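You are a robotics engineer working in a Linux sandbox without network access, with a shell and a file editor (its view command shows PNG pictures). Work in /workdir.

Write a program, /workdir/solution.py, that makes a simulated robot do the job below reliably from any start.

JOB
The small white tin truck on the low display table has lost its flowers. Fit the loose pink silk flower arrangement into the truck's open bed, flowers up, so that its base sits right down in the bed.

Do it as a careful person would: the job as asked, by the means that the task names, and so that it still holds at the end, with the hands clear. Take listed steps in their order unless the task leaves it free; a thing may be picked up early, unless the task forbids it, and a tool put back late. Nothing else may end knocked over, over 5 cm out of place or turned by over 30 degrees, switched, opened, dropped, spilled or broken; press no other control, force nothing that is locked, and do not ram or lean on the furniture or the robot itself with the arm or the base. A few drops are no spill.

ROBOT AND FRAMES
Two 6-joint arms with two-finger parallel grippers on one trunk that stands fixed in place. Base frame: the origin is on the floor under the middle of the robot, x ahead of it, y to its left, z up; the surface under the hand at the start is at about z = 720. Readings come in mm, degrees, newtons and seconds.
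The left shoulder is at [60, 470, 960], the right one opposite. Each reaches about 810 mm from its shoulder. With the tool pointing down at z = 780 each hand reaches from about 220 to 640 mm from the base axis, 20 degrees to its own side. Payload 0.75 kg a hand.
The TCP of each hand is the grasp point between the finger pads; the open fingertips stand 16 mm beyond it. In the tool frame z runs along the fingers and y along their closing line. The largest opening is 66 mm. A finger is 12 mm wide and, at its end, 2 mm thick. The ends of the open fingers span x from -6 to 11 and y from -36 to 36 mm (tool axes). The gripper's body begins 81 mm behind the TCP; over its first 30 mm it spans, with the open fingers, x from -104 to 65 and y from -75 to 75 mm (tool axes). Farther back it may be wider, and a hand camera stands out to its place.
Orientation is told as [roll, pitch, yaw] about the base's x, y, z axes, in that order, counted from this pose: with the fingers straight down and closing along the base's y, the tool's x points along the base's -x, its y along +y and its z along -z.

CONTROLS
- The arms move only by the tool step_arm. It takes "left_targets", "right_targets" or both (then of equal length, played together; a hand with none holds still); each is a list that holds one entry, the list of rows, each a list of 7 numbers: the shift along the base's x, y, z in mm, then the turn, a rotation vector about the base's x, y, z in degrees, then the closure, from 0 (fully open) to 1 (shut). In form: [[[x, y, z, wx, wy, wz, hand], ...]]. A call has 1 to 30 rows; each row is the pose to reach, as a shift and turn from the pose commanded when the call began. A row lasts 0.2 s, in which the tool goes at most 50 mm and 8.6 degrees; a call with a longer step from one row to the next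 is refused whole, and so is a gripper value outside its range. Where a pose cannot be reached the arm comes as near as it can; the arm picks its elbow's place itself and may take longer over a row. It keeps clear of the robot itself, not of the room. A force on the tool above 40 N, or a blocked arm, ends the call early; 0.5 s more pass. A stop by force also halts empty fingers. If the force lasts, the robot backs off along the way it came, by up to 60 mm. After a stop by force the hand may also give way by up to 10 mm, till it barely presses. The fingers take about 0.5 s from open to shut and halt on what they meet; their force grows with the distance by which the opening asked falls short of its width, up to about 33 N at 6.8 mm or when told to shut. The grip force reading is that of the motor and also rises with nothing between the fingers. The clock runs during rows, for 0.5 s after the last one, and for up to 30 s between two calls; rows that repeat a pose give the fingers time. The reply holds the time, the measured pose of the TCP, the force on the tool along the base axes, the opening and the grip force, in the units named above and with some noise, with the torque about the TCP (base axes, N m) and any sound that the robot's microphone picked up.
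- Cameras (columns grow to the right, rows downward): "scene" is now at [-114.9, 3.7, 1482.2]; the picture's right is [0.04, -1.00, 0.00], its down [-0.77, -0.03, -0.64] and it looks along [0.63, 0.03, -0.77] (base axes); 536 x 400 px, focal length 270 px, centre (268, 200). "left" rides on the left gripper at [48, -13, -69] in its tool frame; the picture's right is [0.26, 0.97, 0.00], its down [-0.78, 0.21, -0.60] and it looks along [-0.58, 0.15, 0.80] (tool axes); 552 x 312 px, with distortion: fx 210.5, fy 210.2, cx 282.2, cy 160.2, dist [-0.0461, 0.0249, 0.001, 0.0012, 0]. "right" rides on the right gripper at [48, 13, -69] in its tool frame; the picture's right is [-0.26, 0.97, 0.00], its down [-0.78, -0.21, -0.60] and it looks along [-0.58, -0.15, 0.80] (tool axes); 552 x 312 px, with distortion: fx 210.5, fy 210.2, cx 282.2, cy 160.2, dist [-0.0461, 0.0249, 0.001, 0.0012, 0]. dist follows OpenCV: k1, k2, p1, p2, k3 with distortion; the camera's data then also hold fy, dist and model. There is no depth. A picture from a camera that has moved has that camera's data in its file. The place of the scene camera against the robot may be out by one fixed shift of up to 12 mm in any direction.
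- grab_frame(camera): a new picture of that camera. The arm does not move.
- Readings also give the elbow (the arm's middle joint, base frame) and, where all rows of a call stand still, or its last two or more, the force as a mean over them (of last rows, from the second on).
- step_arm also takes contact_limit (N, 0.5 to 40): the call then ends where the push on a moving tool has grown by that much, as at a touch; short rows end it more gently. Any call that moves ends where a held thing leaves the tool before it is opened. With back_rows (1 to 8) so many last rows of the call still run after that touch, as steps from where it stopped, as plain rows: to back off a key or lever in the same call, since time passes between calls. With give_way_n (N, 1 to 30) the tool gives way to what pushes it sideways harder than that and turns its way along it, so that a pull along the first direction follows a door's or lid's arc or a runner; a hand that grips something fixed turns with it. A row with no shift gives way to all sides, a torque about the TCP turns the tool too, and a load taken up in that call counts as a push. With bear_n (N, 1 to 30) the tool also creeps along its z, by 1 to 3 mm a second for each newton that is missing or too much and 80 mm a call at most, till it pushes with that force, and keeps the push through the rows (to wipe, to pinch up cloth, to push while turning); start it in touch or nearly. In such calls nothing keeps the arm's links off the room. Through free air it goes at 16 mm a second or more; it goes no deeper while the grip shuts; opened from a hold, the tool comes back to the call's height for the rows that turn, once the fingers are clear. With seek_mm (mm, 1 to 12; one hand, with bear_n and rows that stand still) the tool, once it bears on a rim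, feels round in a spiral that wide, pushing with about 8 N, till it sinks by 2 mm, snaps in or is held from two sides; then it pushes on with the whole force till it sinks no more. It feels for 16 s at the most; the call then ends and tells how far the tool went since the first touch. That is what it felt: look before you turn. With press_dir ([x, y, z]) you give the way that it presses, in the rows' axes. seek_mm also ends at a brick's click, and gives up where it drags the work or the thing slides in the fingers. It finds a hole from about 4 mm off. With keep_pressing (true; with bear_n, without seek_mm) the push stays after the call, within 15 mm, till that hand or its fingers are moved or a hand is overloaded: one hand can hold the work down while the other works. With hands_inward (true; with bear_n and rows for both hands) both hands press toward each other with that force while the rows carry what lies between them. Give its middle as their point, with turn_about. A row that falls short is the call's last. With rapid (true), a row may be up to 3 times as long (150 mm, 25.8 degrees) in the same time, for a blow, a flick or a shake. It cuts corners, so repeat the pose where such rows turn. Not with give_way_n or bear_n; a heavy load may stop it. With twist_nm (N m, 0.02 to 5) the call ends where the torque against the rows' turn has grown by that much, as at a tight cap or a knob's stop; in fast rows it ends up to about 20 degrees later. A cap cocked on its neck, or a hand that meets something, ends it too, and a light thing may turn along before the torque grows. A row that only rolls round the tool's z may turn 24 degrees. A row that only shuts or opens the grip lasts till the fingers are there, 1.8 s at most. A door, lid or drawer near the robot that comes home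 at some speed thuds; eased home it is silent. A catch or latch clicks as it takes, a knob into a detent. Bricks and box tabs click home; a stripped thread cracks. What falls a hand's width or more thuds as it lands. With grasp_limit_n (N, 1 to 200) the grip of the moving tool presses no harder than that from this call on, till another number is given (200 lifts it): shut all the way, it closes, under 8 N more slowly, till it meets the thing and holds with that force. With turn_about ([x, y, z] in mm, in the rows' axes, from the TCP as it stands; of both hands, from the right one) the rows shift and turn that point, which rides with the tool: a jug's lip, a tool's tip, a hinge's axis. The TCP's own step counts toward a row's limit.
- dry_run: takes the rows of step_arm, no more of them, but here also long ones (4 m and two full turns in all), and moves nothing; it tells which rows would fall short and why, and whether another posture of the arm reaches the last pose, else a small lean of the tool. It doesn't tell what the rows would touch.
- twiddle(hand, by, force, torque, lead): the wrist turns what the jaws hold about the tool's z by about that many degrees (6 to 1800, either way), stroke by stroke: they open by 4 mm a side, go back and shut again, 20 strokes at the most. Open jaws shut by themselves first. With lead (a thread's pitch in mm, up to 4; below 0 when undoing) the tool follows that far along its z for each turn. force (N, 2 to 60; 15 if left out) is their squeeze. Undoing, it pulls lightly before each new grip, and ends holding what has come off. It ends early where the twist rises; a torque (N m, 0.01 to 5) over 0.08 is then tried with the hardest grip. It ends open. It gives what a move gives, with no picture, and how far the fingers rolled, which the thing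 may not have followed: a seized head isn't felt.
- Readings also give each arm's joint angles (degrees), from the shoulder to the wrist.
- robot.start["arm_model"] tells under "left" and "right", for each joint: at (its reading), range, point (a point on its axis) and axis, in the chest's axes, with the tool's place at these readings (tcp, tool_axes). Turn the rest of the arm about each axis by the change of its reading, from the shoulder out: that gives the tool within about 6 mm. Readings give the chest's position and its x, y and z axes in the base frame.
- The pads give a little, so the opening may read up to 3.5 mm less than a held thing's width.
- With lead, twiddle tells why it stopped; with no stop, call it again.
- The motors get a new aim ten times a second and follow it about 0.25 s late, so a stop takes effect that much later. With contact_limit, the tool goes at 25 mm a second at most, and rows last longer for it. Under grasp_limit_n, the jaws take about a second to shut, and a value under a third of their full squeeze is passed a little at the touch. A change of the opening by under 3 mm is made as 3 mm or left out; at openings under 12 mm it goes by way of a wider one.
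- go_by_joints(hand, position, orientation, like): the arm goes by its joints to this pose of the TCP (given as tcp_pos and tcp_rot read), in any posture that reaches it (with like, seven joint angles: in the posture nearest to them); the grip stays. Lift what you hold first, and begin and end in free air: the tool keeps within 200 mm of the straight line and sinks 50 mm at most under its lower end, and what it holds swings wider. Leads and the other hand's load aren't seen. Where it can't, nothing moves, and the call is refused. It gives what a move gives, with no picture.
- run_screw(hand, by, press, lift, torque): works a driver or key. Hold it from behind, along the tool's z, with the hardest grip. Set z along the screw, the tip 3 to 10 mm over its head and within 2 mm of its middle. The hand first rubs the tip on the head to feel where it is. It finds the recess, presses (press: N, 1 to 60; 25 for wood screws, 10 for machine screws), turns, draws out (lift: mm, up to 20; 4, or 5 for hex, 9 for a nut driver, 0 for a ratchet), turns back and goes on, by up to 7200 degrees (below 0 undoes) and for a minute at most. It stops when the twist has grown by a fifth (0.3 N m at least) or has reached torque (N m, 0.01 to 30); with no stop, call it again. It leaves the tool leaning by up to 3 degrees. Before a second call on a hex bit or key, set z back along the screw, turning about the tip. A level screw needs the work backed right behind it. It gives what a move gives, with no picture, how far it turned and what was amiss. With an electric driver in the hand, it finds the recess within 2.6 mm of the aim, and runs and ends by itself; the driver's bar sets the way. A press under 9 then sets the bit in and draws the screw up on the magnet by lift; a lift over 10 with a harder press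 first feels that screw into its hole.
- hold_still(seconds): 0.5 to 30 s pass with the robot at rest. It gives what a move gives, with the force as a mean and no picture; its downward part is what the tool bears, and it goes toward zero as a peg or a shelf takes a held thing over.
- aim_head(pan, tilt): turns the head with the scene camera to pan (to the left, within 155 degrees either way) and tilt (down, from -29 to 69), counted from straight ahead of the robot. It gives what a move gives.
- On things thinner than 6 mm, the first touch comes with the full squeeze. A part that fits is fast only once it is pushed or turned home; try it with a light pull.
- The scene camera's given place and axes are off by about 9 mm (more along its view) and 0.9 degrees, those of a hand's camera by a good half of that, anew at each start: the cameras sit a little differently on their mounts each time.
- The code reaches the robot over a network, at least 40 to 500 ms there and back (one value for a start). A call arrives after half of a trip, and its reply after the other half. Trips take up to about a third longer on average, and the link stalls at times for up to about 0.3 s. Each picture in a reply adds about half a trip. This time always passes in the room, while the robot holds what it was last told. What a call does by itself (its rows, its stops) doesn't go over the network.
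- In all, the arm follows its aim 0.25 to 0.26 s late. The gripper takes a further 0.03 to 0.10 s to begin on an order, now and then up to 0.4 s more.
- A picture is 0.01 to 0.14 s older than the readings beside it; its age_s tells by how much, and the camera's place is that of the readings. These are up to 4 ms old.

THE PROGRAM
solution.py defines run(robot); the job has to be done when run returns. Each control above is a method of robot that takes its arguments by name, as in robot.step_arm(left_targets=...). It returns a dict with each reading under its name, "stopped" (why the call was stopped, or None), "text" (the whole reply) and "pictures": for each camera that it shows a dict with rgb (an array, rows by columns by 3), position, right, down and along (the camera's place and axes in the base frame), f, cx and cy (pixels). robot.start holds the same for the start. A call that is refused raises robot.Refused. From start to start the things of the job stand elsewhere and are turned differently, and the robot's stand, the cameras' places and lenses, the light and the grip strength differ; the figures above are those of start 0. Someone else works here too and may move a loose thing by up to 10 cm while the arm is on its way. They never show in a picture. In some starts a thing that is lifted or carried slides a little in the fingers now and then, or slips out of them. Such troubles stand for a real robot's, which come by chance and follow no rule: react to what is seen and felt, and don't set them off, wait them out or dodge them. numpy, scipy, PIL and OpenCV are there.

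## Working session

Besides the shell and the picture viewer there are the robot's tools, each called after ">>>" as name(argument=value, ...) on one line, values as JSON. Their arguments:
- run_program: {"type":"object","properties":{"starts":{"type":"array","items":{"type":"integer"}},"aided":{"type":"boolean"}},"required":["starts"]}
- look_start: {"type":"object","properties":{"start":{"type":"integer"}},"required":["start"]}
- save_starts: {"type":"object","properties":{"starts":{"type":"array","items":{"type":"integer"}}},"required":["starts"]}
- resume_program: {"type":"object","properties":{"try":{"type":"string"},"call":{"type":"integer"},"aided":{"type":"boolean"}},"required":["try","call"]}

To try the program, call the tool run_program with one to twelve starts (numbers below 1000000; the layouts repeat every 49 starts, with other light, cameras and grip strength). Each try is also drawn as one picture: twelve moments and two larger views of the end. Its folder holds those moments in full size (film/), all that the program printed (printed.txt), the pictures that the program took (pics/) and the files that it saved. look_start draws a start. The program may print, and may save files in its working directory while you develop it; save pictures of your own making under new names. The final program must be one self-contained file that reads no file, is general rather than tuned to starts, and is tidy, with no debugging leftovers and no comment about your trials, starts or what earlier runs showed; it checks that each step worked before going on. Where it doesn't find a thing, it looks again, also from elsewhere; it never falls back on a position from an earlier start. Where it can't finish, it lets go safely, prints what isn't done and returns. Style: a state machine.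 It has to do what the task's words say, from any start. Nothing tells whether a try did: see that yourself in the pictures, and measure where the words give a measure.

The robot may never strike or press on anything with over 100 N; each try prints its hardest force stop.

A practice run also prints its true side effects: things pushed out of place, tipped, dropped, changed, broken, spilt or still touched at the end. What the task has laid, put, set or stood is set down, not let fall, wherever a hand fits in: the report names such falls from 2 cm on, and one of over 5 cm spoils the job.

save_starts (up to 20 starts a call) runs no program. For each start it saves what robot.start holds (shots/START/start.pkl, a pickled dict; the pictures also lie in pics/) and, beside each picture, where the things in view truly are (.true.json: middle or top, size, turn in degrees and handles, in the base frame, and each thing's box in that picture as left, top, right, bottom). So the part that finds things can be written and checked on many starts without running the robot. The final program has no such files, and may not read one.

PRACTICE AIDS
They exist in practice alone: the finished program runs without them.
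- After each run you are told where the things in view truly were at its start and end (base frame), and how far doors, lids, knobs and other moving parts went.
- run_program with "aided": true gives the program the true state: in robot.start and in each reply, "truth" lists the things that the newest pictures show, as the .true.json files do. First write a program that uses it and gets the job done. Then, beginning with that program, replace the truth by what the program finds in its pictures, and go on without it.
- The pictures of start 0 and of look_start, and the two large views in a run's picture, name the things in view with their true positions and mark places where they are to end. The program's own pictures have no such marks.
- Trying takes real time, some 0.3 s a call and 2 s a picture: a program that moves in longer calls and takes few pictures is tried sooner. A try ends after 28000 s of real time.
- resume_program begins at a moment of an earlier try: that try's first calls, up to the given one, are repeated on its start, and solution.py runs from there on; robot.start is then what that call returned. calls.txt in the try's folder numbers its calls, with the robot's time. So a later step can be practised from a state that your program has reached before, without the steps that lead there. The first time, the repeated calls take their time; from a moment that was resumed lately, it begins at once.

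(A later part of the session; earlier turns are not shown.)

View /tmp/c.png

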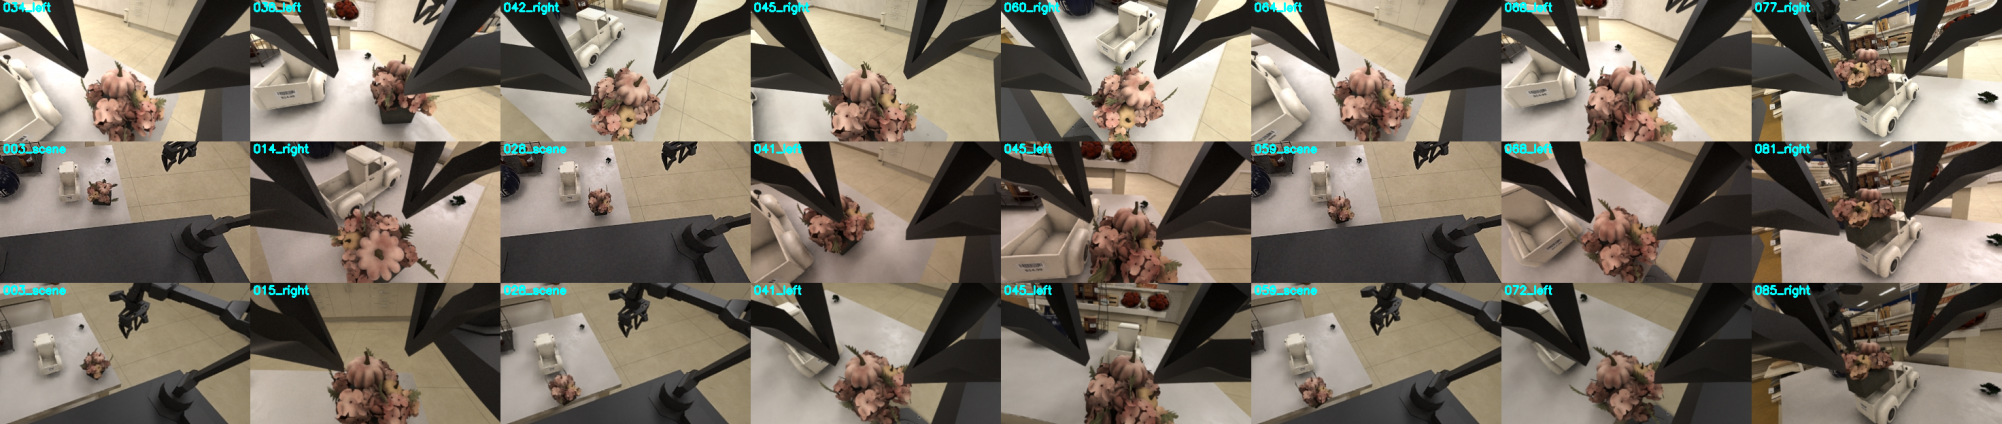

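View /workdir/runs/067_start1047/film.png

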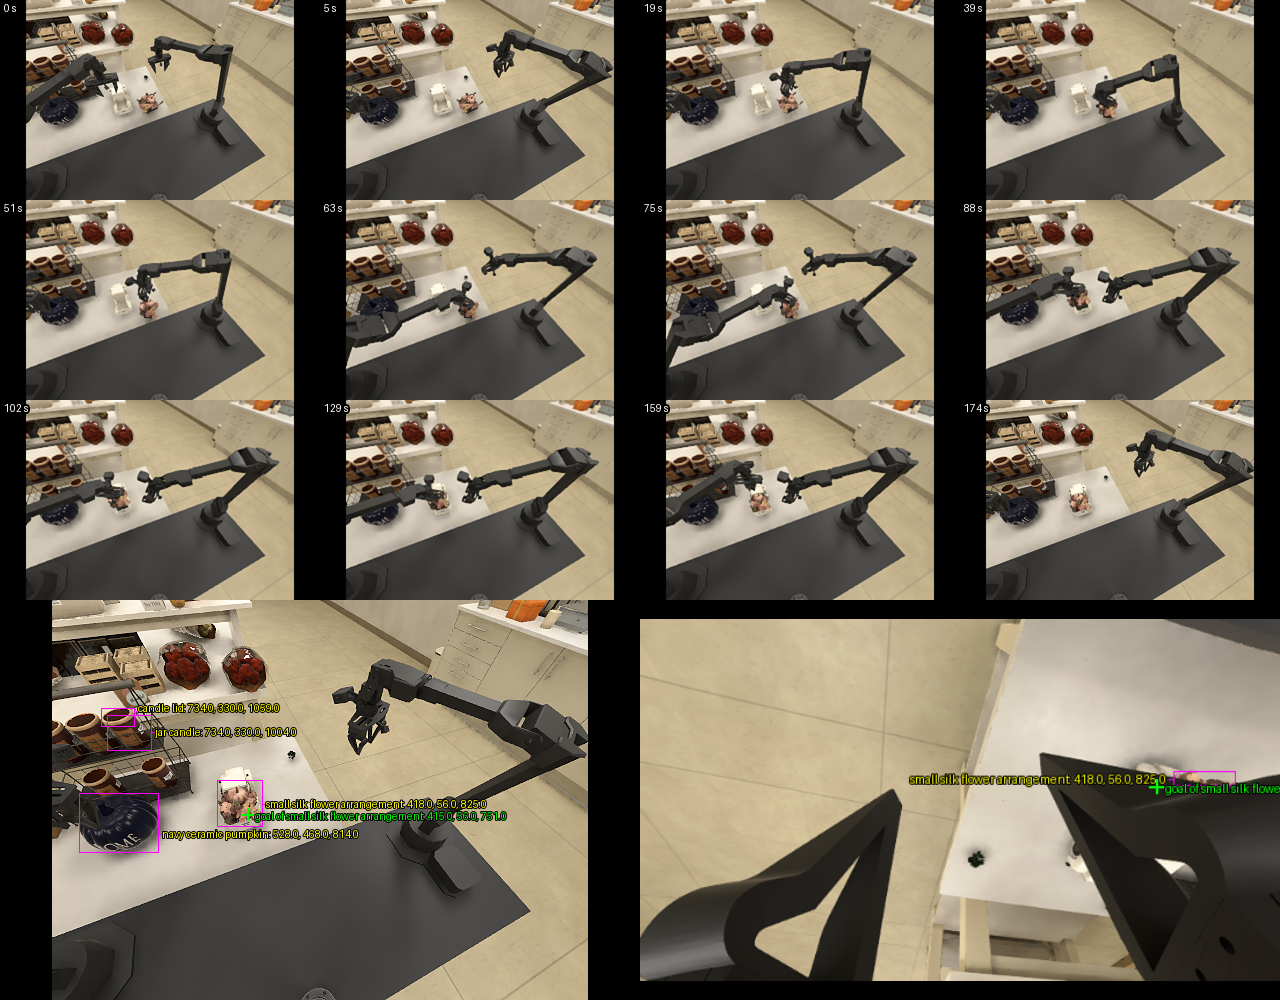

